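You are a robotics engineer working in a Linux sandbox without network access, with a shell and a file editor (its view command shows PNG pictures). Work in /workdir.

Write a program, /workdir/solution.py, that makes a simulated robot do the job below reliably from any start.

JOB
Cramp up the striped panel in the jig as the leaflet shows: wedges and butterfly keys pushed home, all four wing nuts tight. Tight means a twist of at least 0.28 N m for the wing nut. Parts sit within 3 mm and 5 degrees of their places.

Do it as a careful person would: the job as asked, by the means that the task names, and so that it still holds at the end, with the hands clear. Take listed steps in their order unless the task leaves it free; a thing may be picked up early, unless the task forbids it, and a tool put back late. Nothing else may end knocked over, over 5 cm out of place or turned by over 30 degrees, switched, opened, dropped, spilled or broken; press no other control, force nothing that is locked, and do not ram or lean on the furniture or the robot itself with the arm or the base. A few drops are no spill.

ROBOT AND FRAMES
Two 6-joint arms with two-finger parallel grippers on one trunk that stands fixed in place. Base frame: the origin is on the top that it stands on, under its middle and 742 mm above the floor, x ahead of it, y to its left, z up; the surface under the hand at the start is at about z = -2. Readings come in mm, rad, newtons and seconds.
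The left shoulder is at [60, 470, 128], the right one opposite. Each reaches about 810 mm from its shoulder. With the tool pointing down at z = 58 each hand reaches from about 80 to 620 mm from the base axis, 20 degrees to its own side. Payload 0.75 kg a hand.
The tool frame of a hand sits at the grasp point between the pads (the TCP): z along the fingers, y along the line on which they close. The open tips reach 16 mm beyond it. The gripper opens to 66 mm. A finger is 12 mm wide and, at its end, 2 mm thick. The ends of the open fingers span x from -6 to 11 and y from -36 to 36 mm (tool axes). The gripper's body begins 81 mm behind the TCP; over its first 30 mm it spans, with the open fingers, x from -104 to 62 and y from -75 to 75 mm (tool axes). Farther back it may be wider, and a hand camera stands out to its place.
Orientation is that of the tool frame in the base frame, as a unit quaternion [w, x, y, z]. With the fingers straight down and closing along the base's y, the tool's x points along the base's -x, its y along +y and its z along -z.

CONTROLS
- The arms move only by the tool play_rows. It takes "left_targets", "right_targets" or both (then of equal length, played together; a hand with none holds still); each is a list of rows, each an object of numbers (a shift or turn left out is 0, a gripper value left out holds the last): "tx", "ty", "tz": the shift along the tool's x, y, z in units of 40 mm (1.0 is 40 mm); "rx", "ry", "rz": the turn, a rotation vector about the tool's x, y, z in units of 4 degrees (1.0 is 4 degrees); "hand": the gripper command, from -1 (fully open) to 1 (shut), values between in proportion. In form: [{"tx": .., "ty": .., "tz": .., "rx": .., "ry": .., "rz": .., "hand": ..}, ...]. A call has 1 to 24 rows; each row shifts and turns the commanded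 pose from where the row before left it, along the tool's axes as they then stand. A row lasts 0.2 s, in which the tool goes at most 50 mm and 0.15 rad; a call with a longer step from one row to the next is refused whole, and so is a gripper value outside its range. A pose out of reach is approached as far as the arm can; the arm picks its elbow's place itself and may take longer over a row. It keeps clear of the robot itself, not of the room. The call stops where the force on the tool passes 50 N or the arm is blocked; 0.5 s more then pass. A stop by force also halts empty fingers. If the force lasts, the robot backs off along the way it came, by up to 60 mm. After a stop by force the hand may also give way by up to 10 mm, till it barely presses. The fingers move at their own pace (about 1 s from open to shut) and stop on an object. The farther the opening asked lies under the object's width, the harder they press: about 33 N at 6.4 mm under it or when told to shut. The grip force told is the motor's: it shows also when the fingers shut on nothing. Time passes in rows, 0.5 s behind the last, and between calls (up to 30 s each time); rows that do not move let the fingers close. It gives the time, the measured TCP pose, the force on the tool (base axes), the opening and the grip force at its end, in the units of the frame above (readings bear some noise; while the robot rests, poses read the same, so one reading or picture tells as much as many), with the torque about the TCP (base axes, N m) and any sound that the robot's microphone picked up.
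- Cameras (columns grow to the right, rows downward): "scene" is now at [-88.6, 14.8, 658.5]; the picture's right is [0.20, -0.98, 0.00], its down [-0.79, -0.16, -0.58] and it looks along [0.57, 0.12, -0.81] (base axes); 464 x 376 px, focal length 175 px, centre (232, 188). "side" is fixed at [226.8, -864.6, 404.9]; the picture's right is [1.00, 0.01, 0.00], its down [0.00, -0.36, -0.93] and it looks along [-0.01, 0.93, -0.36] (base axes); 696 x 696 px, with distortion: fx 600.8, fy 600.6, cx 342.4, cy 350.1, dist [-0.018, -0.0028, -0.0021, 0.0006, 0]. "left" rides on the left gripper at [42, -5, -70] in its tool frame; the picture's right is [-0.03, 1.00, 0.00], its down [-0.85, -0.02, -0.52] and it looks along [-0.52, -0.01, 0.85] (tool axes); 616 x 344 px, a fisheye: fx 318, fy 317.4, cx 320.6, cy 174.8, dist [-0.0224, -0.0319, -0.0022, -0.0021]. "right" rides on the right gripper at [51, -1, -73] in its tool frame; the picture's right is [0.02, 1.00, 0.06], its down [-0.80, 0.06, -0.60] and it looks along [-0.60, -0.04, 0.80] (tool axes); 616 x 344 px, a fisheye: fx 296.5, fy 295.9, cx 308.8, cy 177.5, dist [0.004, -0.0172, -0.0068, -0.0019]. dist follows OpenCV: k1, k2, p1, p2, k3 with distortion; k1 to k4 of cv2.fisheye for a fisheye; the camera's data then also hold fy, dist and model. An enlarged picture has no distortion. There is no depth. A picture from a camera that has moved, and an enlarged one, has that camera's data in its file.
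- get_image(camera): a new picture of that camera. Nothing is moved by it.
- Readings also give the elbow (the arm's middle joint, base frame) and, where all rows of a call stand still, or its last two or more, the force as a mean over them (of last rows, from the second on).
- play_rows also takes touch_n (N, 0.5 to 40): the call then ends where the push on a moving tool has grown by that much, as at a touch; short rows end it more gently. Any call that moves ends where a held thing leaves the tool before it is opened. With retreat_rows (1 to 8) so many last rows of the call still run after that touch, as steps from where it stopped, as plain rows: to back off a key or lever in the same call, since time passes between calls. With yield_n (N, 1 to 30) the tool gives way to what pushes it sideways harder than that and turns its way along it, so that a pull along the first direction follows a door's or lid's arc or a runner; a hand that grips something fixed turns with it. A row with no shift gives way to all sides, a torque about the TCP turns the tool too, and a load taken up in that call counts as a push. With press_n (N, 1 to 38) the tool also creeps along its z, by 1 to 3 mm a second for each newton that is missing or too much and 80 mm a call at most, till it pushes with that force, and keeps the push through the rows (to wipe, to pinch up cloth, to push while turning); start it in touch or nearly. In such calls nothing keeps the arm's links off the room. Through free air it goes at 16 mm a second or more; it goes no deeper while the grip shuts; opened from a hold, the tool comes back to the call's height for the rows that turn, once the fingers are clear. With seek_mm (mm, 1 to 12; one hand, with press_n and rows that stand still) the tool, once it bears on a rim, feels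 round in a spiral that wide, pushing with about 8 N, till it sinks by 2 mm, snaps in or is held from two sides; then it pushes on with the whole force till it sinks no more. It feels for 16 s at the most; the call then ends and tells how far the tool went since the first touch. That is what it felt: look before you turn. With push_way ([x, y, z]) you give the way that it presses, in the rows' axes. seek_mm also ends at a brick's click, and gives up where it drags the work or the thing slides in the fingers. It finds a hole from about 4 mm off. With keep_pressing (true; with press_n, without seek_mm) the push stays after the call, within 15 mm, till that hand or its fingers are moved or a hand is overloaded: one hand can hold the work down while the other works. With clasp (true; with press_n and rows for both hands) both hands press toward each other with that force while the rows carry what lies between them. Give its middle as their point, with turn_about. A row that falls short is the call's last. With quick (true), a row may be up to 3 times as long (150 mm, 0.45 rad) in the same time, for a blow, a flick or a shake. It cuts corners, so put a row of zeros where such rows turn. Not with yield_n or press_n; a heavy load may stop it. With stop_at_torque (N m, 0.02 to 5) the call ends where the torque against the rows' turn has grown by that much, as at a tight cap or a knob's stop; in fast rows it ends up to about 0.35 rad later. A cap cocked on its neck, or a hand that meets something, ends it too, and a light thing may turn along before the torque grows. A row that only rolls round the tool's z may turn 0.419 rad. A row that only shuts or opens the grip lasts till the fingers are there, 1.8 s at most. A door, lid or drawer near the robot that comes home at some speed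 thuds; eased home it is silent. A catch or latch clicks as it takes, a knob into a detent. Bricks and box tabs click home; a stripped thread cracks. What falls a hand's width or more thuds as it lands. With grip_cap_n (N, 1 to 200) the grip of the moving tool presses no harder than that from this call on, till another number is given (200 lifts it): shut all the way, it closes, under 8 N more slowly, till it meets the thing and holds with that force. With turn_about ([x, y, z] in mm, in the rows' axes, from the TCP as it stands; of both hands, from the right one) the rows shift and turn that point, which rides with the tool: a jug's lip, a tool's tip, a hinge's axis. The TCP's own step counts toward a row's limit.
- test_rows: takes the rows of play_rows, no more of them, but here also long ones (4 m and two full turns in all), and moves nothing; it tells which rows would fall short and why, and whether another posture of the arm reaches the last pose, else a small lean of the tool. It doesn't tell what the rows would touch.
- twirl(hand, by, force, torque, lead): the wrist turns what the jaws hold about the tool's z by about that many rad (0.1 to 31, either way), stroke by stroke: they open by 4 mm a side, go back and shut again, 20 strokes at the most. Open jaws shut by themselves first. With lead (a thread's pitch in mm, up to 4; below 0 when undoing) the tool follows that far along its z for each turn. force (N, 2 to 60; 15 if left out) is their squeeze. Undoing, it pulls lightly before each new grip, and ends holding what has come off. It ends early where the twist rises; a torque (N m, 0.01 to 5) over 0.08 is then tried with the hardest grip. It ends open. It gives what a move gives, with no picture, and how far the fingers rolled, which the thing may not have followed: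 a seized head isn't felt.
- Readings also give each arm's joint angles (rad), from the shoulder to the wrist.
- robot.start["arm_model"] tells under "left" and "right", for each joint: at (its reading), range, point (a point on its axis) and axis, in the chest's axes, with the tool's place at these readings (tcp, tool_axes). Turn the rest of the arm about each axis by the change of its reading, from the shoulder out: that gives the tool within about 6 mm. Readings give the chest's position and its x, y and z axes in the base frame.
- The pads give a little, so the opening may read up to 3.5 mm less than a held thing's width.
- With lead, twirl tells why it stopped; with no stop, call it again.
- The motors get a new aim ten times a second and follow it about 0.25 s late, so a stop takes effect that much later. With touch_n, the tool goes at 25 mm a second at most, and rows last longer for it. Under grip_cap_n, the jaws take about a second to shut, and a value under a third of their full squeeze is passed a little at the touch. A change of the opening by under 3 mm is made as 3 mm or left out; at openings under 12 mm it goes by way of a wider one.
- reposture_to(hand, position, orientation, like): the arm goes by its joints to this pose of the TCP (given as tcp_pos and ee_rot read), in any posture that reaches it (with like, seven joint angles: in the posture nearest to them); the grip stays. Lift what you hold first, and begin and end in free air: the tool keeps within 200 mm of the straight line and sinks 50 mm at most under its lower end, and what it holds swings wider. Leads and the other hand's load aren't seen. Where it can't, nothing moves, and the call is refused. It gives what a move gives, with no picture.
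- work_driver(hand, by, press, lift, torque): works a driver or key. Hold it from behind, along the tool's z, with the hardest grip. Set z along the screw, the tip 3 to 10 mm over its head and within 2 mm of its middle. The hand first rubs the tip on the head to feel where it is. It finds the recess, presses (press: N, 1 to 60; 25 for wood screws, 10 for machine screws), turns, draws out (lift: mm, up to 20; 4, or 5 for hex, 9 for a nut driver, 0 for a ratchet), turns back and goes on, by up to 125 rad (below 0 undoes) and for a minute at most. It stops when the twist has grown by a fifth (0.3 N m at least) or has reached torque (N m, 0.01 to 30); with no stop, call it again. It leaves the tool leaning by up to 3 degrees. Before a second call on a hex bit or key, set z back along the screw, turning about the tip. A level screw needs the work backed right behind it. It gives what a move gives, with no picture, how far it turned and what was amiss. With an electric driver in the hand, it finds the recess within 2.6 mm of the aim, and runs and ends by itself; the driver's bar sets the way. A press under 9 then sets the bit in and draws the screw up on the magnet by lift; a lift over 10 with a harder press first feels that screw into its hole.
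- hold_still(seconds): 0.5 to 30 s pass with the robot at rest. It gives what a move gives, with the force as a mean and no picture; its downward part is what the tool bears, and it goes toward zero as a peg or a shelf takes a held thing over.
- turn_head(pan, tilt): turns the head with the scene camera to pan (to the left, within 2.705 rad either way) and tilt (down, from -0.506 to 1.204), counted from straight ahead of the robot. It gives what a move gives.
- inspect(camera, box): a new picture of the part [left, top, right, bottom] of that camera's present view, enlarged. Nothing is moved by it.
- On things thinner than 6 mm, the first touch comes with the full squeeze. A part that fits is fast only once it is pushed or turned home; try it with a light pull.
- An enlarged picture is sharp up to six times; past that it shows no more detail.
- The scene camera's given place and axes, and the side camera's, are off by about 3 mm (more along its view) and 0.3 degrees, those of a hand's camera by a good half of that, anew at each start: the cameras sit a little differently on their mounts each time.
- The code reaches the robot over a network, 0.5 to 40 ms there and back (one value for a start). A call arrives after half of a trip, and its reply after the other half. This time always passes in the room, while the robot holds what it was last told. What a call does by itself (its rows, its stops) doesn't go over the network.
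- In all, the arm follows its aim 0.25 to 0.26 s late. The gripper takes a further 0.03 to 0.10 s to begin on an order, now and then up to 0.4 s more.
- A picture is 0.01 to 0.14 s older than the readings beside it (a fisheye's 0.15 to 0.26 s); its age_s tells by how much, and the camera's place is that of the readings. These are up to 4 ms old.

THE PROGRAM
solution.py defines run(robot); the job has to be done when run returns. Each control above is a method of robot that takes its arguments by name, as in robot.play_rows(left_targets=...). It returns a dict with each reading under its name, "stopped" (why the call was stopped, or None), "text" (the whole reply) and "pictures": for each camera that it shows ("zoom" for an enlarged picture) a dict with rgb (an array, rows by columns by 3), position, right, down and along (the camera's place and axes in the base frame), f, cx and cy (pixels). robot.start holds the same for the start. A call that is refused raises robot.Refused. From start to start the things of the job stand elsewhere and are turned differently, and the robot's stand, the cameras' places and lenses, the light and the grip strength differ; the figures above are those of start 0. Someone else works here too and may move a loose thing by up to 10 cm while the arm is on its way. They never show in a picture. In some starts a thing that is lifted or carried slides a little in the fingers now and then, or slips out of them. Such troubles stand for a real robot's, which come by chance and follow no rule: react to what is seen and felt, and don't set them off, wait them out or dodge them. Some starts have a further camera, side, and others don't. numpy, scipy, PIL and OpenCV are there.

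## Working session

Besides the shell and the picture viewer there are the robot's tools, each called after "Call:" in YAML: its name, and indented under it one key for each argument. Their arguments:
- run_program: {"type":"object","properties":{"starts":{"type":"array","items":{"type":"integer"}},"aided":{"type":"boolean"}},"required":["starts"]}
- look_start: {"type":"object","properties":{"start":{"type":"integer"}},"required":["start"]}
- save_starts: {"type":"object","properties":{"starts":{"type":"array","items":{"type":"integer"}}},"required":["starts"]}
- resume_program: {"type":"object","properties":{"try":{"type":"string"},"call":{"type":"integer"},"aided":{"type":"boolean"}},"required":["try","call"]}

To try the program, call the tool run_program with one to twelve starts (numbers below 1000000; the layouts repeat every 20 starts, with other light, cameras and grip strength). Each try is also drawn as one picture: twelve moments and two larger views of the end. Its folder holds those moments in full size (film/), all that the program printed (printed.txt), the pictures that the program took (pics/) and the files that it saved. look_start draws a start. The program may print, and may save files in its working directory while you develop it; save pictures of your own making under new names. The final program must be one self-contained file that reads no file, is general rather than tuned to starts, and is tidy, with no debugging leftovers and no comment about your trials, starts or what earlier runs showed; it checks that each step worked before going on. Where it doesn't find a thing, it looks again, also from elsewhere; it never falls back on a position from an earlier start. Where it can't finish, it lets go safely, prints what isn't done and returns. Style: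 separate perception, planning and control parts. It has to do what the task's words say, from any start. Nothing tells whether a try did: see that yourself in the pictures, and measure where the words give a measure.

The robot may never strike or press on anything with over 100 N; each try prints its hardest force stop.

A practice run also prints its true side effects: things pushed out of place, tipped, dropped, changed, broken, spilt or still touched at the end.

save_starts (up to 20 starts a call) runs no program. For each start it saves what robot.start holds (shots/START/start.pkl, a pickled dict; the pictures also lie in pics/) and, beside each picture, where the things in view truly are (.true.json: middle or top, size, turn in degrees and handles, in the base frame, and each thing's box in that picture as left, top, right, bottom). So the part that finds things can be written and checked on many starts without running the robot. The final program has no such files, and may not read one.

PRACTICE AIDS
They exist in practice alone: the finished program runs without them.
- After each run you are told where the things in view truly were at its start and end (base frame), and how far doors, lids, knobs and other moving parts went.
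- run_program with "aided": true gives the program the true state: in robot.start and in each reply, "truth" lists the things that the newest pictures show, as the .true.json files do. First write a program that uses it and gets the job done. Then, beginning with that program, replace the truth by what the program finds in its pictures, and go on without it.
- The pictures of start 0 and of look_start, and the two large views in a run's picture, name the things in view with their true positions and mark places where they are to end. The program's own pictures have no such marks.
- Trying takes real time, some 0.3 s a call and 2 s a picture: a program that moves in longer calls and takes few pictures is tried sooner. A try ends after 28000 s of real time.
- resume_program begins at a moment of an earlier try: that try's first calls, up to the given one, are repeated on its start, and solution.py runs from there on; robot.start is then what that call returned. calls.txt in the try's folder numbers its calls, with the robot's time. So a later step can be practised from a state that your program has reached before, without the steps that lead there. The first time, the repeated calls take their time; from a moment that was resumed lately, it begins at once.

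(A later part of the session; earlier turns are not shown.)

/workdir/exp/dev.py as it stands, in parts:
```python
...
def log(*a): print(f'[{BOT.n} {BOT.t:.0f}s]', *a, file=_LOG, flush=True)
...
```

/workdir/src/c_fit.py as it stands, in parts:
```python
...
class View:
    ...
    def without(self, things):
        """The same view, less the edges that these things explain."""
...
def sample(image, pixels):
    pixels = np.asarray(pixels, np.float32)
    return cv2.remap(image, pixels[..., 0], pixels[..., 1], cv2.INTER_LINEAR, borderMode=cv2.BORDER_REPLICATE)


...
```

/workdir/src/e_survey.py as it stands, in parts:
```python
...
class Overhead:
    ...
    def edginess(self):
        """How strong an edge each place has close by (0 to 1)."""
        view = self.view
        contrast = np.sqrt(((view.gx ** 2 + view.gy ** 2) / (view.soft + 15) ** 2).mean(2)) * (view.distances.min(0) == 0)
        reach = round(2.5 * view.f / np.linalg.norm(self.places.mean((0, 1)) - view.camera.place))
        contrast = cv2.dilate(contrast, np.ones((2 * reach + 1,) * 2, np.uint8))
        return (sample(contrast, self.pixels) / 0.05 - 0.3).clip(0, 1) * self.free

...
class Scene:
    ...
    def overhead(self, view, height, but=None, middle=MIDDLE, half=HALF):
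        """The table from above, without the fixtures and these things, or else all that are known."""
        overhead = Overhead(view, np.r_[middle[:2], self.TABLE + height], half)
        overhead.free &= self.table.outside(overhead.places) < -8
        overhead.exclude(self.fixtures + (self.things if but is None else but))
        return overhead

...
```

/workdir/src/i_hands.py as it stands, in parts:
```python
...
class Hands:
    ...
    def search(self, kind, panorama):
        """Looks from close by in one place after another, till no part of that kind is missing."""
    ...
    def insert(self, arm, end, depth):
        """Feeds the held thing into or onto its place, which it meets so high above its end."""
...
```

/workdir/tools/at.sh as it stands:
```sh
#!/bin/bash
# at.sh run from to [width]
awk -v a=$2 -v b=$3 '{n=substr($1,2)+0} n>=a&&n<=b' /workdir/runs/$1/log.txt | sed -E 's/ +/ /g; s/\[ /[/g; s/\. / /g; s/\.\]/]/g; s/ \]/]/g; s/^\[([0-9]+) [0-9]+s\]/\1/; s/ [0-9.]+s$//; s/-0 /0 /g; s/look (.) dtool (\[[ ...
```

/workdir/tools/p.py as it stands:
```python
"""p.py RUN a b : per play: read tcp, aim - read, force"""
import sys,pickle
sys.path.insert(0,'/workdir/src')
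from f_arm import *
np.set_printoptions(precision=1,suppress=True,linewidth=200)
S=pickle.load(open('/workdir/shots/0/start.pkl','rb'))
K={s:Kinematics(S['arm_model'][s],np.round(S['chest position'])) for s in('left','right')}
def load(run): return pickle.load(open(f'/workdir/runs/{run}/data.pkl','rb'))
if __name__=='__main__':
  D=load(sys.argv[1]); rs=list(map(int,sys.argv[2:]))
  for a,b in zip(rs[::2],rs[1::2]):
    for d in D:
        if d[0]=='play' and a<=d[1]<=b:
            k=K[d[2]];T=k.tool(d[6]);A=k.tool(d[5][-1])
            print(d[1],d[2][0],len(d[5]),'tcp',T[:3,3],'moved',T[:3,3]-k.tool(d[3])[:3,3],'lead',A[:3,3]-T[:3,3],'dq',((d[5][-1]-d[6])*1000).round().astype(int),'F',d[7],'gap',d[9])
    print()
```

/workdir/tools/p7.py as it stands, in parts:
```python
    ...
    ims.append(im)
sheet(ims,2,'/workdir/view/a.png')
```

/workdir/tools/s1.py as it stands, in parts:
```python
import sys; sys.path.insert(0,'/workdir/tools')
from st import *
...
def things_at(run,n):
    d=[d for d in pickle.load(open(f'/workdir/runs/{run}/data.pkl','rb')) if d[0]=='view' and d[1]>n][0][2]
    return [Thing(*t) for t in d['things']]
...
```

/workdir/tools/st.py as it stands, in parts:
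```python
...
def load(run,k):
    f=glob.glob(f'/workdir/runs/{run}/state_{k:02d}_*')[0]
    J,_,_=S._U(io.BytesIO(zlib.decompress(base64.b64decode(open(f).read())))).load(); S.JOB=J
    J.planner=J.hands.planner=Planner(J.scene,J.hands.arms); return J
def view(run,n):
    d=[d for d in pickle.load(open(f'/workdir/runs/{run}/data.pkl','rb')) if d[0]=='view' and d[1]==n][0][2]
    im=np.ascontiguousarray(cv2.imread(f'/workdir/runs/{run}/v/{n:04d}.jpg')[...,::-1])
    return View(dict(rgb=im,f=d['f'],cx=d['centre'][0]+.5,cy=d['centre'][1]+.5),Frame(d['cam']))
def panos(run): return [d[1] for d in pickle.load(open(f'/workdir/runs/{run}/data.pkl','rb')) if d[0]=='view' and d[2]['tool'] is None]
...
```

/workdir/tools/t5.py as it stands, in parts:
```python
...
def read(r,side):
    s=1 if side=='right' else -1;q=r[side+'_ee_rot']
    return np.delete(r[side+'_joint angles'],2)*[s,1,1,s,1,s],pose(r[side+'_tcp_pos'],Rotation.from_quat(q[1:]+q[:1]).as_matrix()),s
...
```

```bash
cd /workdir; tools/at.sh 036_start115 816 842 170 | grep -v " way "; tools/at.sh 036_start103 815 838 170 | grep -v " way " | tail -9; python tools/p.py 036_start115 819 841 | cut -c1-150
```

```text
819 r [-0.7 0.2 0.3 0 0 0] jig 0.71/236 held 0.76/145 [0.1 -0.8 0.2 -0.3 0.3 0] injig [107.8 111.9 114.8 -0.9 -0.9 136.6]
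820 settle 1 True [0.1 -0.5 1.6] [-0.2 0.3 0.3] bend 0.94
821 r [0.4 0.2 0.2 0 0 0] jig 0.71/242 held 0.78/142 [-0.1 0.9 -0.6 0.2 -0.1 -0] injig [106.1 111 97.3 0 -0.2 136.2]
824 settle 3 True [-0.1 -0.2 -0.6] [0 -0.1 -0] bend 0.94
825 r [-0.1 0 0.1 0 0 0] jig 0.71/248 held 0.84/151 [0.2 -2.3 0.5 -8.4 -0.2 0.2] injig [107.3 113.5 93.6 -3.7 -9.9 136.5]
832 settle 7 False [0.5 2.3 1.4] [0.5 0.3 0.3] bend 0.68
833 r [-0.2 -0.7 -0.2 0 0 -0] jig 0.71/255 held 0.88/155 [-0.3 -2.2 0.1 -8.1 0.1 -0.3] injig [107.3 116 95.5 -3.5 -10.2 135.8]
840 settle 7 False [0.4 -0.4 -3.4] [0.1 -0.2 0.2] bend 0.29
841 bear [0 0 -4] off [0.2 -0.4 1.5] [-0.1 0.2 0.1] F [2.5 3.5 1.8] gap 38.5
841 TROUBLE the right arm would be at full stretch
842 bear [0 0 4] off [2.7 1.1 13.3] [0.1 1.6 0.1] F [-1.7 -4.1 -6.4] gap 38.5
818 r [-0.3 0.1 0.1 0 0 0] jig 0.72/183 held 0.88/120 [-0.2 0.3 0 -0.2 0.1 -0.2] injig [105.9 112.1 95.9 0.2 0.5 -50]
825 settle 7 False [-0.2 -0.4 -1.7] [0.3 -0.1 0.1] bend 0.82
826 r [0.3 -0.1 0.1 0 0 -0] jig 0.72/179 held 0.87/119 [-0.1 0.5 -0.2 2.6 0.9 0.3] injig [106.3 112.3 92.2 2.8 0 -49.8]
828 settle 2 True [-0.1 -0.1 0.9] [0.9 0.2 0.2] bend 0.73
829 r [0 -0.1 0 0 0 0] jig 0.73/177 held 0.80/114 [-0.1 -0.4 -0.1 -0.2 0.1 0.1] injig [105.5 112 94.9 0.5 1 -50]
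836 settle 7 False [0.3 -0.1 1.5] [0.8 0.1 0] bend 0.73
837 bear [0 0 -4] off [-1 -0.6 1.6] [0.3 0.2 0.3] F [5.3 6.8 11.3] gap 37.4
837 TROUBLE the right arm would be at full stretch
838 bear [0 0 4] off [1.6 1.2 5.5] [0.1 1.1 0.3] F [8.5 11.3 -0.6] gap 37.4
820 r 5 tcp [434.   -0.7 123.3] moved [ -1.8  -0.  -17.5] lead [  1.2  -2.  -11.5] dq [-6 17  2  8  0 -3] F [1. 2. 4.] gap 38.5
822 r 2 tcp [433.2  -0.8 118. ] moved [-0.8 -0.1 -5.3] lead [ 1.1  0.6 -5.6] dq [ -1   9   2   0 -10   4] F [-4.9 -5.2 -0.1] gap 38.5
823 r 2 tcp [434.3  -0.2 119.1] moved [1.  0.5 1.1] lead [ 0.7 -0.2 -3.2] dq [-1  4  3  0 -5  0] F [-2.9 -4.3  0. ] gap 38.5
824 r 2 tcp [434.1   0.1 119.1] moved [-0.2  0.4  0. ] lead [ 0.5 -0.1 -2.8] dq [-2  3  3  2 -5 -5] F [-6.9 -8.8 -2.4] gap 38.5
826 r 7 tcp [436.5   0.4 121.4] moved [2.5 0.3 2.3] lead [ 2.4 -1.8 -6. ] dq [-5 12 -3  0  2 -5] F [-11.4 -14.4  -3.1] gap 38.5
827 r 2 tcp [436.6  -1.8 118.6] moved [ 0.  -2.3 -2.8] lead [ 0.8  0.6 -5. ] dq [ 1  9 -1 -4 -4  3] F [-10.4 -14.9  -3.6] gap 38.5
828 r 2 tcp [437.1   1.6 121.8] moved [0.6 3.4 3.3] lead [ 0.5 -1.9  6.6] dq [ -2 -11  -2  -1   8   0] F [ 5.7  8.1 -1.5] gap 38.5
829 r 4 tcp [437.   -0.9 121.4] moved [-0.1 -2.5 -0.4] lead [ 0.4 -0.2 -7.9] dq [-1 14 -2  0  1 -3] F [-3.8 -4.   1.3] gap 38.5
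830 r 2 tcp [437.   -1.5 120. ] moved [-0.1 -0.6 -1.5] lead [ 0.2  0.7 -6.5] dq [-1 12 -3  3 -1  1] F [-7.2 -8.4 -1.3] gap 38.5
831 r 2 tcp [436.5  -1.3 120.5] moved [-0.4  0.2  0.5] lead [ 1.2  1.  -1.8] dq [-2  4  0  4 -8 -4] F [-10.3 -13.6  -4.3] gap 38.5
832 r 2 tcp [437.1   1.5 121.3] moved [0.6 2.8 0.8] lead [ 0.5 -1.8 -2. ] dq [-1  4 -2 -3  7  2] F [2.6 5.4 1.3] gap 38.5
834 r 7 tcp [438.5  -1.4 118. ] moved [ 1.4 -2.9 -3.3] lead [ 2.4 -0.7 -3.1] dq [ -5  21 -31   4  17  -6] F [ -9.6 -10.9  -4.9] gap 38.5
835 r 2 tcp [438.9  -0.8 127.9] moved [0.4 0.6 9.9] lead [0.4 0.  0.7] dq [ -2 -18  32   4 -24   3] F [6.9 9.8 2.8] gap 38.5
836 r 4 tcp [438.1  -1.7 117.6] moved [ -0.9  -0.9 -10.3] lead [ 0.7  0.4 -3.3] dq [ -1  17 -23   1  12  -3] F [-11.7 -15.9  -1.4] gap 38.5
837 r 2 tcp [438.7  -1.  117.3] moved [ 0.6  0.7 -0.2] lead [ 0.5  0.3 11.2] dq [  0 -14  -9  -2   4   2] F [-1.   0.3 -4.5] gap 38.5
838 r 2 tcp [437.8  -2.5 121.9] moved [-0.9 -1.5  4.6] lead [1.  1.2 6.4] dq [ -1 -18  16   3 -19   4] F [-4.2 -6.2 -4.9] gap 38.5
839 r 2 tcp [438.8  -1.2 116.8] moved [ 0.9  1.3 -5.2] lead [ 0.4  0.2 -3.4] dq [ -2  13 -14   4   8  -1] F [-7.4 -9.9  1.2] gap 38.5
840 r 2 tcp [438.8  -1.1 116.9] moved [0.  0.  0.1] lead [ 0.3  0.3 11.4] dq [ -1 -18  -2   3   0  -8] F [ 3.2  3.6 -2.4] gap 38.5
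841 r 6 tcp [438.5  -1.2 116.8] moved [-0.3 -0.  -0.1] lead [-3.3 -0.5 -7.9] dq [3 9 7 2 6 2] F [2.5 3.5 1.8] gap 38.5
```

```bash
cd /workdir && cat > /tmp/a.py <<'E'
import sys; sys.path.insert(0,'/workdir/tools')
from s1 import *
ims=[]
for run,k,n in (('036_start106',16,470),('036_start116',16,570),('036_start119',6,200)):
    J=load(run,k); sc=J.scene; n=max(p for p in panos(run) if p<=n); v=view(run,n); sc.things=things_at(run,n); print(n,[t.kind for t in sc.things].count('bar'))
    rest=v.without(sc.things); o=sc.overhead(rest,10,[],np.array([370,-50,0]),(220,240)); e=o.edginess()
    a=sample(v.soft,o.pixels).astype(np.uint8)[...,::-1]; b=np.dstack([o.free*80,e*255,e*255]).astype(np.uint8)
    ims.append(cv2.resize(np.vstack([a[::-1,::-1],b[::-1,::-1]]),None,fx=2,fy=2))
cv2.imwrite('/workdir/view/a.png',np.hstack(ims))
E
python /tmp/a.py
```

```text
467 1
565 1
194 2
```

View /workdir/view/a.png

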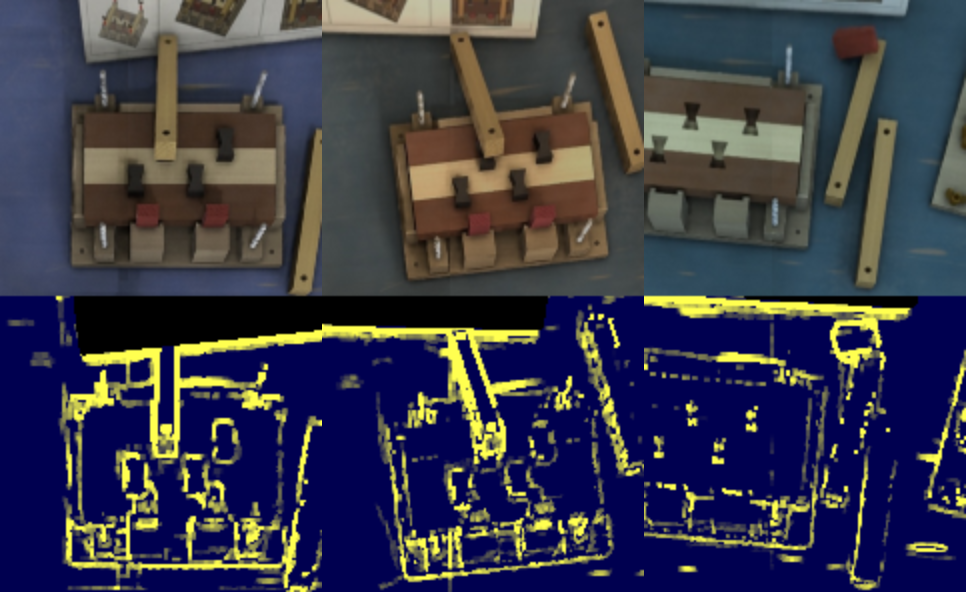

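```bash
cd /workdir && cat > /tmp/c.py <<'E'
import glob,re,collections,numpy as np
R=[]
for f in sorted(glob.glob('/workdir/runs/03[356]_*/log.txt')):
    L=open(f).read().split('\n'); step=-1; bend=0
    for i,l in enumerate(L):
        if m:=re.search(r'STEP (\d+)',l): step=int(m[1])
        if m:=re.search(r'settle (\d+) calls (\w+).*bend (\S+)',l): bend=float(m[3]); ok=m[2]; n=int(m[1]); R.append(('s',step,bend,n,ok=='True'))
        if 22<=step<=25 and (m:=re.search(r'held \S+ \[(.*?)\] injig \[(.*?)\]',l)) and 'settle' in L[i-1]:
            d,p=[np.array(x.split(),float) for x in m.groups()]
            if abs(d[3])>2: print(f[-20:-8],l.split()[0],d[3],p[2],bend)
for lo,hi in ((0,.7),(.7,.85),(.85,1),(1,1.3),(1.3,3)):
    for a,b in((6,11),(18,25)):
        r=[x for x in R if a<=x[1]<=b and lo<=x[2]<hi]; print((lo,hi),(a,b),len(r),np.mean([x[3] for x in r]).round(1),np.mean([x[4] for x in r]).round(2),end=' | ')
    print()
E
python /tmp/c.py 2>/dev/null; python tools/show.py 036_start115 821 825 833 k=1.6; python -c "
import cv2,numpy as np
a=cv2.imread('view/a.png');h=a.shape[0];cv2.imwrite('view/a.png',np.hstack([a[int(.42*h):int(.78*h),int((k+.36)*h):int((k+.74)*h)] for k in range(3)]))"
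```

```text
033_start105 [828 2.5 103.4 0.86
033_start105 [893 -8.2 104.2 0.85
035_start115 [610 -2.3 92.1 0.69
035_start115 [618 -7.7 93.5 0.59
035_start118 [653 3.6 94.8 0.75
036_start103 [826 2.6 92.2 0.82
036_start103 [948 -4.6 94.9 1.29
036_start113 [770 -6.9 94.5 1.08
036_start115 [825 -8.4 93.6 0.94
036_start115 [833 -8.1 95.5 0.68
036_start115 [920 -4.5 93.1 0.91
(0, 0.7) (6, 11) 39 3.3 0.67 | (0, 0.7) (18, 25) 26 5.6 0.35 | 
(0.7, 0.85) (6, 11) 84 3.0 0.79 | (0.7, 0.85) (18, 25) 82 3.7 0.71 | 
(0.85, 1) (6, 11) 120 2.4 0.87 | (0.85, 1) (18, 25) 108 3.4 0.69 | 
(1, 1.3) (6, 11) 290 2.1 0.91 | (1, 1.3) (18, 25) 162 2.4 0.89 | 
(1.3, 3) (6, 11) 310 2.1 0.91 | (1.3, 3) (18, 25) 542 1.8 0.95 | 
```

View /workdir/view/a.png

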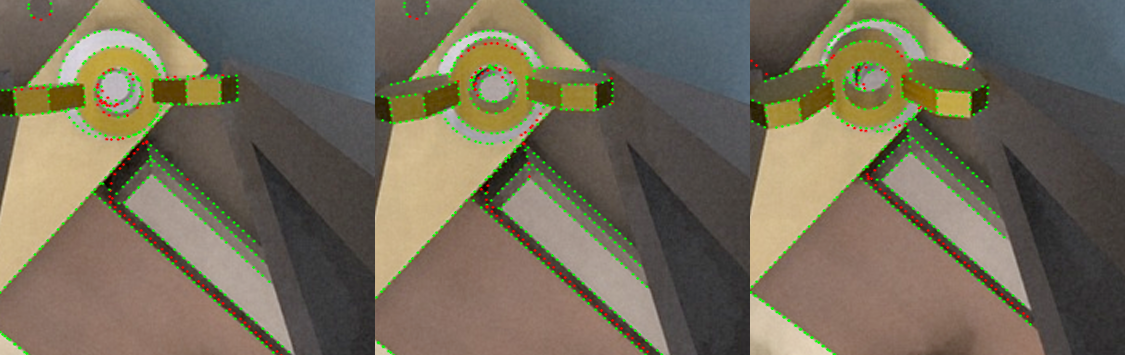

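```bash
cd /workdir && wc src/*.py && cat src/a_*.py src/b_*.py src/c_*.py
```

```text
   217    993   7992 src/a_geometry.py
    55    369   3123 src/b_kinematics.py
   312   1601  14480 src/c_fit.py
   186   1306   8662 src/d_parts.py
   258   1613  14317 src/e_survey.py
   229   1298  12100 src/f_arm.py
    96    534   4934 src/g_eyes.py
   316   2320  18051 src/h_plan.py
   271   1436  12663 src/i_hands.py
   217   1044   9418 src/j_job.py
  2157  12514 105740 total
import collections
import contextlib
import copy
import functools
import itertools
import time

import cv2
import numpy as np
from scipy import ndimage
from scipy.linalg import block_diag
from scipy.spatial import ConvexHull
from scipy.spatial.transform import Rotation
from scipy.stats import theilslopes

# ======================================================================================
# GEOMETRY: poses (4 x 4, mm) and solid models
# ======================================================================================

DEG = np.pi / 180
X, Y, Z = np.eye(3)


def unit(v):
    v = np.asarray(v, float)
    return v / np.maximum(np.linalg.norm(v, axis=-1, keepdims=True), 1e-12)


def rot(vector):
    return cv2.Rodrigues(np.asarray(vector, float))[0]


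def rotvec(matrix):
    return Rotation.from_matrix(matrix[:3, :3]).as_rotvec()


def pose(place=(0, 0, 0), turn=None):
    """A pose from a place and a rotation matrix or vector."""
    out = np.eye(4)
    out[:3, 3] = place
    if turn is not None:
        out[:3, :3] = turn if np.ndim(turn) == 2 else rot(turn)
    return out


def flat(x, y, z=0.0, yaw=0.0):
    return pose((x, y, z), Z * yaw)


def inv(p):
    return pose(-p[:3, :3].T @ p[:3, 3], p[:3, :3].T)


def apply(p, points):
    return np.asarray(points, float) @ p[:3, :3].T + p[:3, 3]


def shifted(p, by):
    return pose(p[:3, 3] + by, p[:3, :3])


def nudged(p, step):
    """The pose shifted and turned along its own axes."""
    return p @ pose(step[:3], step[3:6])


def difference(a, b):
    """The step with which nudged(a, step) is b."""
    d = inv(a) @ b
    return np.r_[d[:3, 3], rotvec(d)]


def spread(at, axes, sizes):
    """The covariance of steps of one pose, from six spreads along and about the axes of another."""
    d = inv(at) @ axes
    carry = block_diag(d[:3, :3], d[:3, :3])
    carry[:3, 3:] = np.cross(d[:3, 3], d[:3, :3].T).T
    return carry @ np.diag(np.square(sizes)) @ carry.T


def swung(p, point, turn):
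    """The pose turned about a point, both in its parent's axes."""
    return pose(point, turn) @ shifted(p, -np.asarray(point, float))


def tipping(a, b):
    """The shortest turn that takes one direction to another."""
    return unit(np.cross(a, b) + 1e-9 * X) * angle(a, b)


def yaw_of(p):
    return np.arctan2(p[1, 0], p[0, 0])


def angle(a, b):
    return np.arccos(np.clip(unit(a) @ unit(b), -1, 1))


def wrap(a, period=2 * np.pi):
    return (a + period / 2) % period - period / 2


def box(x0, x1, y0, y1, z0, z1):
    return np.array(list(itertools.product((x0, x1), (y0, y1), (z0, z1))), float)


def prism(outline, z0, z1):
    return np.array([(x, y, z) for z in (z0, z1) for x, y in outline], float)


def rectangle(x0, x1, y0, y1, z, inset=0.0):
    (x0, x1), (y0, y1) = sorted((x0, x1)), sorted((y0, y1))
    return box(x0 + inset, x1 - inset, y0 + inset, y1 - inset, z, z)[::2]


def bevelled(x0, x1, y0, y1, levels):
    """A block given by (height, inset) pairs."""
    return np.vstack([rectangle(x0, x1, y0, y1, z, inset) for z, inset in levels])


def turned(x, y, levels, sides=24):
    """A round piece given by (height, radius) pairs."""
    a = np.arange(sides) * 2 * np.pi / sides
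    grow = 2 / (1 + np.cos(np.pi / sides))
    return np.vstack([np.c_[x + r * grow * np.cos(a), y + r * grow * np.sin(a), np.full(sides, z)]
                      for z, r in levels])


class Convex:
    """The convex hull of some corners: its planes and its edges."""

    def __init__(self, corners):
        self.corners = np.asarray(corners, float)
        hull = ConvexHull(self.corners)
        _, first = np.unique(hull.equations.round(5) + 0.0, axis=0, return_index=True)
        self.planes = hull.equations[first]
        self.middle = (self.corners.min(0) + self.corners.max(0)) / 2
        self.radius = np.linalg.norm(self.corners - self.middle, axis=1).max()
        normals = hull.equations[:, :3]
        self.edges = [(*sorted(set(hull.simplices[i]) & set(hull.simplices[j])), normals[i], normals[j])
                      for i, others in enumerate(hull.neighbors) for j in others
                      if i < j and normals[i] @ normals[j] < 0.9999]

    def outside(self, points):
        """How far the points lie outside the farthest plane; below zero inside."""
        return (points @ self.planes[:, :3].T + self.planes[:, 3]).max(-1)

    def crossing(self, origin, rays):
        """Where rays enter and leave, as shares of their lengths."""
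        slope = rays @ self.planes[:, :3].T
        slope[slope == 0] = 1e-12
        at = -(self.planes[:, :3] @ origin + self.planes[:, 3]) / slope
        return np.where(slope < 0, at, 0).max(1), np.where(slope > 0, at, 1).min(1).clip(max=1)


class Shape:
    """A solid made of convex pieces with convex cut-outs, and points along its edges."""

    def __init__(self, pieces, scale=1.0, spacing=1.0):
        self.pieces = [(Convex(np.asarray(piece[0]) * scale), [Convex(np.asarray(c) * scale) for c in piece[1:]])
                       for piece in pieces]
        self.hull = Convex(np.vstack([solid.corners for solid, _ in self.pieces]))
        points, ways, faces, lengths, lines = [], [], [], [], []
        for solid, cuts in self.pieces:
            for convex in [solid] + cuts:
                for a, b, face_a, face_b in convex.edges:
                    if convex is not solid and face_a @ face_b > 0.93:
                        continue
                    a, b = convex.corners[a], convex.corners[b]
                    count = max(1, int(round(np.linalg.norm(b - a) / spacing)))
                    points.append(a + np.outer((np.arange(count) + 0.5) / count, b - a))
                    ways += [unit(b - a)] * count
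                    faces += [(face_a, face_b)] * count
                    lengths += [np.linalg.norm(b - a) / count] * count
                    lines += [len(points)] * count
        points, ways, faces = np.vstack(points), np.array(ways), np.array(faces)
        smooth = (faces[:, 0] * faces[:, 1]).sum(1) > 0.93
        keep = self._real_edges(points, ways, faces, smooth)
        self.points, self.ways, self.faces, self.smooth = points[keep], ways[keep], faces[keep], smooth[keep]
        self.lengths, self.lines = np.array(lengths)[keep], np.array(lines)[keep]

    def _real_edges(self, points, ways, faces, smooth):
        """Leaves out what lies inside the solid, in the air or within a flat face."""
        across = np.cross(ways, faces[:, 0])
        filled = sum(self.holds(points + 0.05 * (np.cos(a) * faces[:, 0] + np.sin(a) * across)).astype(int)
                     for a in (np.arange(24) + 0.5) * np.pi / 12)
        return np.where(smooth, (filled > 0) & (filled <= 12), filled % 12 != 0)

    def holds(self, points):
        inside = np.zeros(len(points), bool)
        for solid, cuts in self.pieces:
            here = solid.outside(points) < 0
            for cut in cuts:
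                here &= cut.outside(points) > 0
            inside |= here
        return inside

    def clearance(self, points):
        return np.min([solid.outside(points) for solid, _ in self.pieces], axis=0)

    def hides(self, origin, points, slack=0.5):
        """Which points the solid hides from the origin."""
        rays = points - origin
        far = np.linalg.norm(rays, axis=1)
        hidden = np.zeros(len(points), bool)
        for solid, cuts in self.pieces:
            to = solid.middle - origin
            along = np.clip(rays @ to / far, 0, far)
            near = np.flatnonzero(~hidden & (np.linalg.norm(rays * (along / far)[:, None] - to, axis=1) < solid.radius))
            if len(near):
                enter, leave = solid.crossing(origin, rays[near])
                through = leave - enter
                for cut in cuts:
                    a, b = cut.crossing(origin, rays[near])
                    through -= (np.minimum(b, leave) - np.maximum(a, enter)).clip(0)
                hidden[near] = through * far[near] > slack
        return hidden
from a_geometry import *
class Kinematics:
    """One arm: waist, shoulder, elbow, forearm roll, wrist pitch and tool roll."""

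    def __init__(self, model, chest):
        used = [0, 1, 3, 4, 5, 6]
        points, axes = np.array(model["point"])[used], np.array(model["axis"])[used]
        at = np.array(model["at"])[used]
        self.signs = np.array([axes[0, 2], 1, 1, axes[0, 2], 1, axes[0, 2]]).round()
        self.low, self.high = np.sort(np.array(model["range"])[used] * self.signs[:, None]).T
        self.shoulder = points[1] + chest
        self.upper = np.linalg.norm(points[2] - points[1])
        self.crank = np.arctan2((points[2] - points[1]) @ np.cross(axes[1], Z), (points[2] - points[1])[2]) - at[1]
        self.fore = np.linalg.norm(points[4] - points[2])
        self.hand = np.linalg.norm(model["tcp"] - points[4])

    def chain(self, joints):
        """The tool's pose, and a point and the axis of each joint."""
        waist = rot(Z * joints[0])
        elbow = self.shoulder + self.upper * waist @ rot(Y * (joints[1] + self.crank))[:, 2]
        fore = waist @ rot(Y * (joints[1] + joints[2])) @ rot(Z * joints[3])
        wrist = elbow + self.fore * fore[:, 2]
        tool = fore @ rot(Y * joints[4]) @ rot(Z * joints[5])
        return (pose(wrist + self.hand * tool[:, 2], tool),
                np.array([self.shoulder, self.shoulder, elbow, wrist, wrist, wrist]),
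                np.array([Z, waist[:, 1], waist[:, 1], fore[:, 2], fore[:, 1], tool[:, 2]]))

    def tool(self, joints):
        return self.chain(joints)[0]

    def wrist(self, joints):
        leans = np.array([joints[1] + self.crank, joints[1] + joints[2]])
        out, up = np.sin(leans) @ (self.upper, self.fore), np.cos(leans) @ (self.upper, self.fore)
        return self.shoulder + (out * np.cos(joints[0]), out * np.sin(joints[0]), up)

    def heel(self, joints):
        """The corner at the top of the cranked upper arm."""
        lean = np.sin(joints[1])
        return self.shoulder + self.upper * np.cos(self.crank) * np.array(
            [lean * np.cos(joints[0]), lean * np.sin(joints[0]), np.cos(joints[1])])

    def jacobian(self, joints, point=None):
        tool, points, axes = self.chain(joints)
        return np.vstack([np.cross(axes, (tool[:3, 3] if point is None else point) - points).T, axes.T])

    def joints(self, tool):
        """The joint angles for a pose; beyond reach, those of the stretched arm."""
        wrist = tool[:3, 3] - self.hand * tool[:3, 2] - self.shoulder
        waist = np.arctan2(wrist[1], wrist[0])
        bend = np.arccos(np.clip((wrist @ wrist - self.upper ** 2 - self.fore ** 2) / (2 * self.upper * self.fore), -1, 1))
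        lean = (np.arctan2(np.hypot(*wrist[:2]), wrist[2])
                - np.arctan2(self.fore * np.sin(bend), self.upper + self.fore * np.cos(bend)))
        rest = (rot(Z * waist) @ rot(Y * (lean + bend))).T @ tool[:3, :3]
        return np.array([waist, lean - self.crank, bend + self.crank, np.arctan2(rest[1, 2], rest[0, 2]),
                         np.arccos(np.clip(rest[2, 2], -1, 1)), np.arctan2(rest[2, 1], -rest[2, 0])])
from a_geometry import *
# ======================================================================================
# PERCEPTION: fitting solid models to the edges in pictures
# ======================================================================================


class Frame:
    """Something with a pose, which may ride on another frame."""

    def __init__(self, local=None, parent=None, shape=None):
        self.local = np.eye(4) if local is None else local
        self.parent = parent
        self.shape = shape

    @property
    def pose(self):
        return self.local if self.parent is None else self.parent.pose @ self.local

    @pose.setter
    def pose(self, value):
        self.local = value if self.parent is None else inv(self.parent.pose) @ value

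    @property
    def place(self):
        return self.pose[:3, 3]

    def attach(self, parent):
        now = self.pose
        self.parent = parent
        self.pose = now

    def rides_on(self, other):
        return self is other or (self.parent is not None and self.parent.rides_on(other))


class View:
    """A pinhole picture, its camera's frame and the edges in it."""

    BINS = 12

    def __init__(self, picture, camera, covers=()):
        self.rgb = picture["rgb"]
        self.f = float(picture["f"])
        self.centre = np.array([picture["cx"], picture["cy"]], float) - 0.5
        self.size = np.array(self.rgb.shape[1::-1])
        self.camera = camera
        self.covers = list(covers)
        self.soft = cv2.GaussianBlur(self.rgb.astype(np.float32), (0, 0), 0.9)
        self.gx = cv2.Sobel(self.soft, cv2.CV_32F, 1, 0, scale=0.125)
        self.gy = cv2.Sobel(self.soft, cv2.CV_32F, 0, 1, scale=0.125)
        slopes = np.sqrt((self.gx[::3, ::3] ** 2 + self.gy[::3, ::3] ** 2).mean(2))
        self.noise = max(0.15, float(np.percentile(slopes, 40)))

    def project(self, points):
        v = apply(inv(self.camera.pose), points)
        return self.centre + self.f * v[..., :2] / np.maximum(v[..., 2:], 1e-3)

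    def shows(self, pixels, border=3):
        return ((pixels >= border) & (pixels <= self.size - 1 - border)).all(-1)

    def hidden(self, points, things):
        out = np.zeros(len(points), bool)
        for thing in list(things) + self.covers:
            back = inv(thing.pose)
            rest = np.flatnonzero(~out)
            out[rest] = thing.shape.hides(apply(back, self.camera.place), apply(back, points[rest]))
        return out

    def colours(self, pixels):
        return sample(self.soft, pixels[None])[0]

    def without(self, things):
        """The same view, less the edges that these things explain."""
        free = np.ones(self.size[::-1], np.uint8)
        for thing in [*things, *self.covers]:
            outline = Outline(self, thing, things, 2)
            widths = 1.5 + 0.8 * self.f / np.linalg.norm(outline.world - self.camera.place, axis=1)
            for pixel, width in zip(outline.pixels.round().astype(int).tolist(), widths):
                cv2.circle(free, pixel, round(width), 0, -1)
        rest = copy.copy(self)
        rest.gx, rest.gy = self.gx * free[..., None], self.gy * free[..., None]
        rest.distances = self._distances(free)
        return rest

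    def distances(self):
        """For each direction of edge, the distance to the nearest such edge."""
        return self._distances(1)

    def _distances(self, free):
        xx, yy, xy = (cv2.transform(a * b, np.full((1, 3), 1 / 3))
                      for a, b in ((self.gx, self.gx), (self.gy, self.gy), (self.gx, self.gy)))
        way = 0.5 * np.arctan2(2 * xy, xx - yy)
        level = 1.6 * self.noise + 0.004 * cv2.transform(self.soft, np.full((1, 3), 1 / 3))
        strength = 100 * np.minimum(np.sqrt(xx + yy) / level, 200)
        edges = cv2.Canny((strength * np.cos(way)).astype(np.int16), (strength * np.sin(way)).astype(np.int16),
                          120, 220, L2gradient=True)
        rows, columns = np.nonzero(edges * free)
        distances = np.empty((self.BINS,) + edges.shape, np.float16)
        for k in range(self.BINS):
            along = np.abs(wrap(way[rows, columns] - k * np.pi / self.BINS, np.pi)) < np.pi / self.BINS
            mask = np.ones(edges.shape, np.uint8)
            mask[rows[along], columns[along]] = 0
            distances[k] = cv2.distanceTransform(mask, cv2.DIST_L2, 3).clip(max=999)
        return distances


def sample(image, pixels):
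    pixels = np.asarray(pixels, np.float32)
    return cv2.remap(image, pixels[..., 0], pixels[..., 1], cv2.INTER_LINEAR, borderMode=cv2.BORDER_REPLICATE)


class Outline:
    """Points on the edges of a thing that a view should show."""

    def __init__(self, view, thing, others=(), spacing=5.0, only=None):
        self.view, self.thing = view, thing
        shape, at = thing.shape, thing.pose
        eye = apply(inv(at), view.camera.place)
        facing = np.einsum("nkj,nj->nk", shape.faces, eye - shape.points) > 0
        pixels = view.project(apply(at, shape.points))
        wanted = view.shows(pixels) & (~shape.smooth | (facing[:, 0] != facing[:, 1]))
        if only is not None:
            wanted &= only(apply(at, shape.points))
        index = np.flatnonzero(wanted)
        ahead = view.project(apply(at, shape.points[index] + shape.ways[index] * shape.lengths[index, None]))
        run = np.cumsum(np.minimum(np.linalg.norm(ahead - pixels[index], axis=1) / spacing, 1))
        index = index[np.diff(np.floor(run), prepend=0) > 0]
        index = index[~view.hidden(apply(at, shape.points[index]), {thing, *others})]
        self.points, self.ways, self.lines = shape.points[index], shape.ways[index], shape.lines[index]
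        self.update()

    def __len__(self):
        return len(self.points)

    def update(self):
        at = self.thing.pose
        self.world = apply(at, self.points)
        self.pixels = self.view.project(self.world)
        self.along = unit(self.view.project(apply(at, self.points + 0.1 * self.ways)) - self.pixels)
        self.across = self.along[:, ::-1] * (1, -1)

    def slopes(self, frames):
        """How the pixels move with a step of each of the frames."""
        camera = self.view.camera.pose
        v = apply(inv(camera), self.world)
        depth = np.maximum(v[:, 2], 1.0)
        lens = np.zeros((len(v), 2, 3))
        lens[:, 0, 0] = lens[:, 1, 1] = self.view.f / depth
        lens[:, :, 2] = -self.view.f * v[:, :2] / depth[:, None] ** 2
        out = np.zeros((len(v), 2, 6 * len(frames)))
        for k, frame in enumerate(frames):
            sign = int(self.thing.rides_on(frame)) - int(self.view.camera.rides_on(frame))
            if sign:
                at = frame.pose
                shift = sign * lens @ (camera[:3, :3].T @ at[:3, :3])
                out[:, :, 6 * k:6 * k + 3] = shift
                out[:, :, 6 * k + 3:6 * k + 6] = np.cross(apply(inv(at), self.world)[:, None], shift)
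        return out

    def match(self, reach):
        """The offset (px) of the likeliest edge across each point, and how clear it is (0 to 1)."""
        view = self.view
        steps = np.arange(-np.ceil(2.5 * reach + 1), np.ceil(2.5 * reach + 1) + 0.1, 1.0)
        line = self.pixels[:, None] + steps[:, None] * self.across[:, None]
        slope = 0
        for side in (-2, 0, 2):
            at = line + side * self.along[:, None]
            slope = slope + (sample(view.gx, at) * self.across[:, :1, None] + sample(view.gy, at) * self.across[:, 1:, None])
        slope = np.sqrt((slope ** 2).mean(2)) / 3
        before, peak, after = slope[:, :-2], slope[:, 1:-1], slope[:, 2:]
        bend = np.maximum(2 * peak - before - after, 1e-6)
        offsets = steps[1:-1] + np.clip(0.5 * (after - before) / bend, -0.5, 0.5)
        level = 2.0 * view.noise + 0.008 * view.colours(self.pixels).mean(1, keepdims=True)
        strongest = cv2.dilate(slope.astype(np.float32), np.ones((1, 9), np.uint8))[:, 1:-1]
        clear = np.where((peak >= before) & (peak > after) & (peak > 0.5 * level) & (peak > 0.25 * strongest),
                         peak ** 2 / (peak ** 2 + level ** 2), 0)
        best = (clear * peak ** 0.3 * np.exp(-0.5 * (offsets / reach) ** 2)).argmax(1)
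        rows = np.arange(len(best))
        return offsets[rows, best], clear[rows, best]

    def support(self):
        """For each point, how well an edge of the picture bears it out (0 to 1)."""
        if not len(self):
            return np.zeros(0)
        offsets, clear = self.match(1.0)
        return clear * np.exp(-0.5 * (offsets / 0.8) ** 2)


class Fit:
    """Moves frames till the things' edges lie on those of the views.

    doubts maps each frame that may move to its uncertainty: six spreads along and
    about its own axes, or their covariance.
    """

    def __init__(self, views, things, doubts, others=(), only=None, spacing=5.0):
        self.views, self.things, self.only, self.spacing = list(views), list(things), only, spacing
        self.others = {*things, *others}
        self.frames = list(doubts)
        self.start = self.state
        self.prior = np.zeros((6 * len(doubts),) * 2)
        for k, doubt in enumerate(doubts.values()):
            doubt = np.asarray(doubt, float)
            self.prior[6 * k:6 * k + 6, 6 * k:6 * k + 6] = doubt if doubt.ndim == 2 else np.diag(doubt ** 2)
        self.prior += 1e-10 * np.eye(len(self.prior))
        self.stiffness = np.linalg.inv(self.prior)
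        self.covariance = self.prior
        self.trace()

    @property
    def state(self):
        return [frame.local for frame in self.frames]

    @state.setter
    def state(self, poses):
        for frame, local in zip(self.frames, poses):
            frame.local = local

    def trace(self):
        outlines = [Outline(view, thing, self.others, self.spacing, self.only)
                    for view in self.views for thing in self.things]
        self.outlines = [outline for outline in outlines if len(outline)]

    def move(self, state, step):
        self.state = [nudged(local, step[6 * k:6 * k + 6]) for k, local in enumerate(state)]
        for outline in self.outlines:
            outline.update()

    def strain(self):
        return np.concatenate([difference(a, b) for a, b in zip(self.start, self.state)])

    def guesses(self, count, tries):
        """Promising steps within the doubts, by an annealed random search."""
        random = np.random.default_rng(0)
        root = np.linalg.cholesky(self.prior)
        thin = max(1, sum(map(len, self.outlines)) // 250)
        parts = []
        for outline in self.outlines:
            across = outline.across[::thin]
            bins = np.round(np.arctan2(across[:, 1], across[:, 0]) / np.pi * View.BINS).astype(int) % View.BINS
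            parts.append((outline.view, outline.pixels[::thin], outline.slopes(self.frames)[::thin] @ root, bins))
        slopes = np.concatenate([part[2] for part in parts])
        power, axes = np.linalg.eigh(np.einsum("nik,nil->kl", slopes, slopes) / len(slopes))
        power = np.sqrt(power.clip(1e-9))

        def scores(steps, reach):
            total = 0
            for view, pixels, slope, bins in parts:
                at = np.rint(pixels[:, :, None] + slope @ steps.T).astype(np.int32)
                far = view.distances[bins[:, None], at[:, 1].clip(0, view.size[1] - 1), at[:, 0].clip(0, view.size[0] - 1)]
                total = total + (1 / (1 + (far.astype(np.float32) / reach) ** 2)).sum(0)
            return total / len(slopes) - 0.002 * (steps ** 2).sum(1)

        def distinct(steps, values, apart, most):
            order, kept = np.argsort(-values), []
            spots = steps @ axes * power
            while len(order) and len(kept) < most:
                kept.append(order[0])
                order = order[np.linalg.norm(spots[order] - spots[order[0]], axis=1) > apart]
            return steps[kept]

        reach = max(2.0, power.max() / 3)
        steps = 1.2 * random.standard_normal((tries, len(root)))
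        while reach > 1.2:
            best = distinct(steps, scores(steps, reach), reach, tries // 40)
            jumps = random.standard_normal((len(best), 30, len(root))) * np.minimum(0.6, 0.5 * reach / power)
            jumps[:, 0] = 0
            steps = (best[:, None] + jumps @ axes.T).reshape(-1, len(root))
            reach *= 0.75
        return distinct(steps, scores(steps, 1.5), 2.0, count) @ root.T

    def refine(self, reaches):
        for reach in reaches:
            if not self.outlines:
                return
            rows, offsets, weights = [], [], []
            for outline in self.outlines:
                offset, clear = outline.match(reach)
                rows.append(np.einsum("ni,nik->nk", outline.across, outline.slopes(self.frames)))
                offsets.append(offset)
                weights.append(clear / np.sqrt(1 + np.bincount(outline.lines)[outline.lines] / 10))
            rows, offsets, weights = np.vstack(rows), np.concatenate(offsets), np.concatenate(weights)
            strain, step = self.strain(), np.zeros(len(self.prior))
            for _ in range(4):
                weight = weights / (1 + ((offsets - rows @ step) / reach) ** 2) ** 2 / max(1.0, reach) ** 2
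                self.covariance = np.linalg.inv(rows.T @ (rows * weight[:, None]) + self.stiffness)
                step = self.covariance @ (rows.T @ (weight * offsets) - self.stiffness @ strain)
            self.move(self.state, step)

    def support(self, thing=None):
        """The share of the edges that the views bear out, and the number of points."""
        values = [o.support() for o in self.outlines if thing in (None, o.thing)]
        return (float(np.concatenate(values).mean()), sum(map(len, values))) if values else (0.0, 0)

    def solve(self, guesses=4, tries=1200):
        if not self.outlines:
            return self
        first, results = self.state, []
        for step in [np.zeros(len(self.prior))] + list(self.guesses(guesses, tries) if guesses else []):
            self.move(first, step)
            self.refine((3, 2, 1.4, 1))
            share, count = self.support()
            strain = self.strain()
            results.append((share * min(count, 300) - 0.3 * strain @ self.stiffness @ strain, self.state))
        self.state = max(results, key=lambda result: result[0])[1]
        self.trace()
        self.refine((1.5, 1, 0.8, 0.7))
        return self

    def undo(self):
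        self.state = self.start
```

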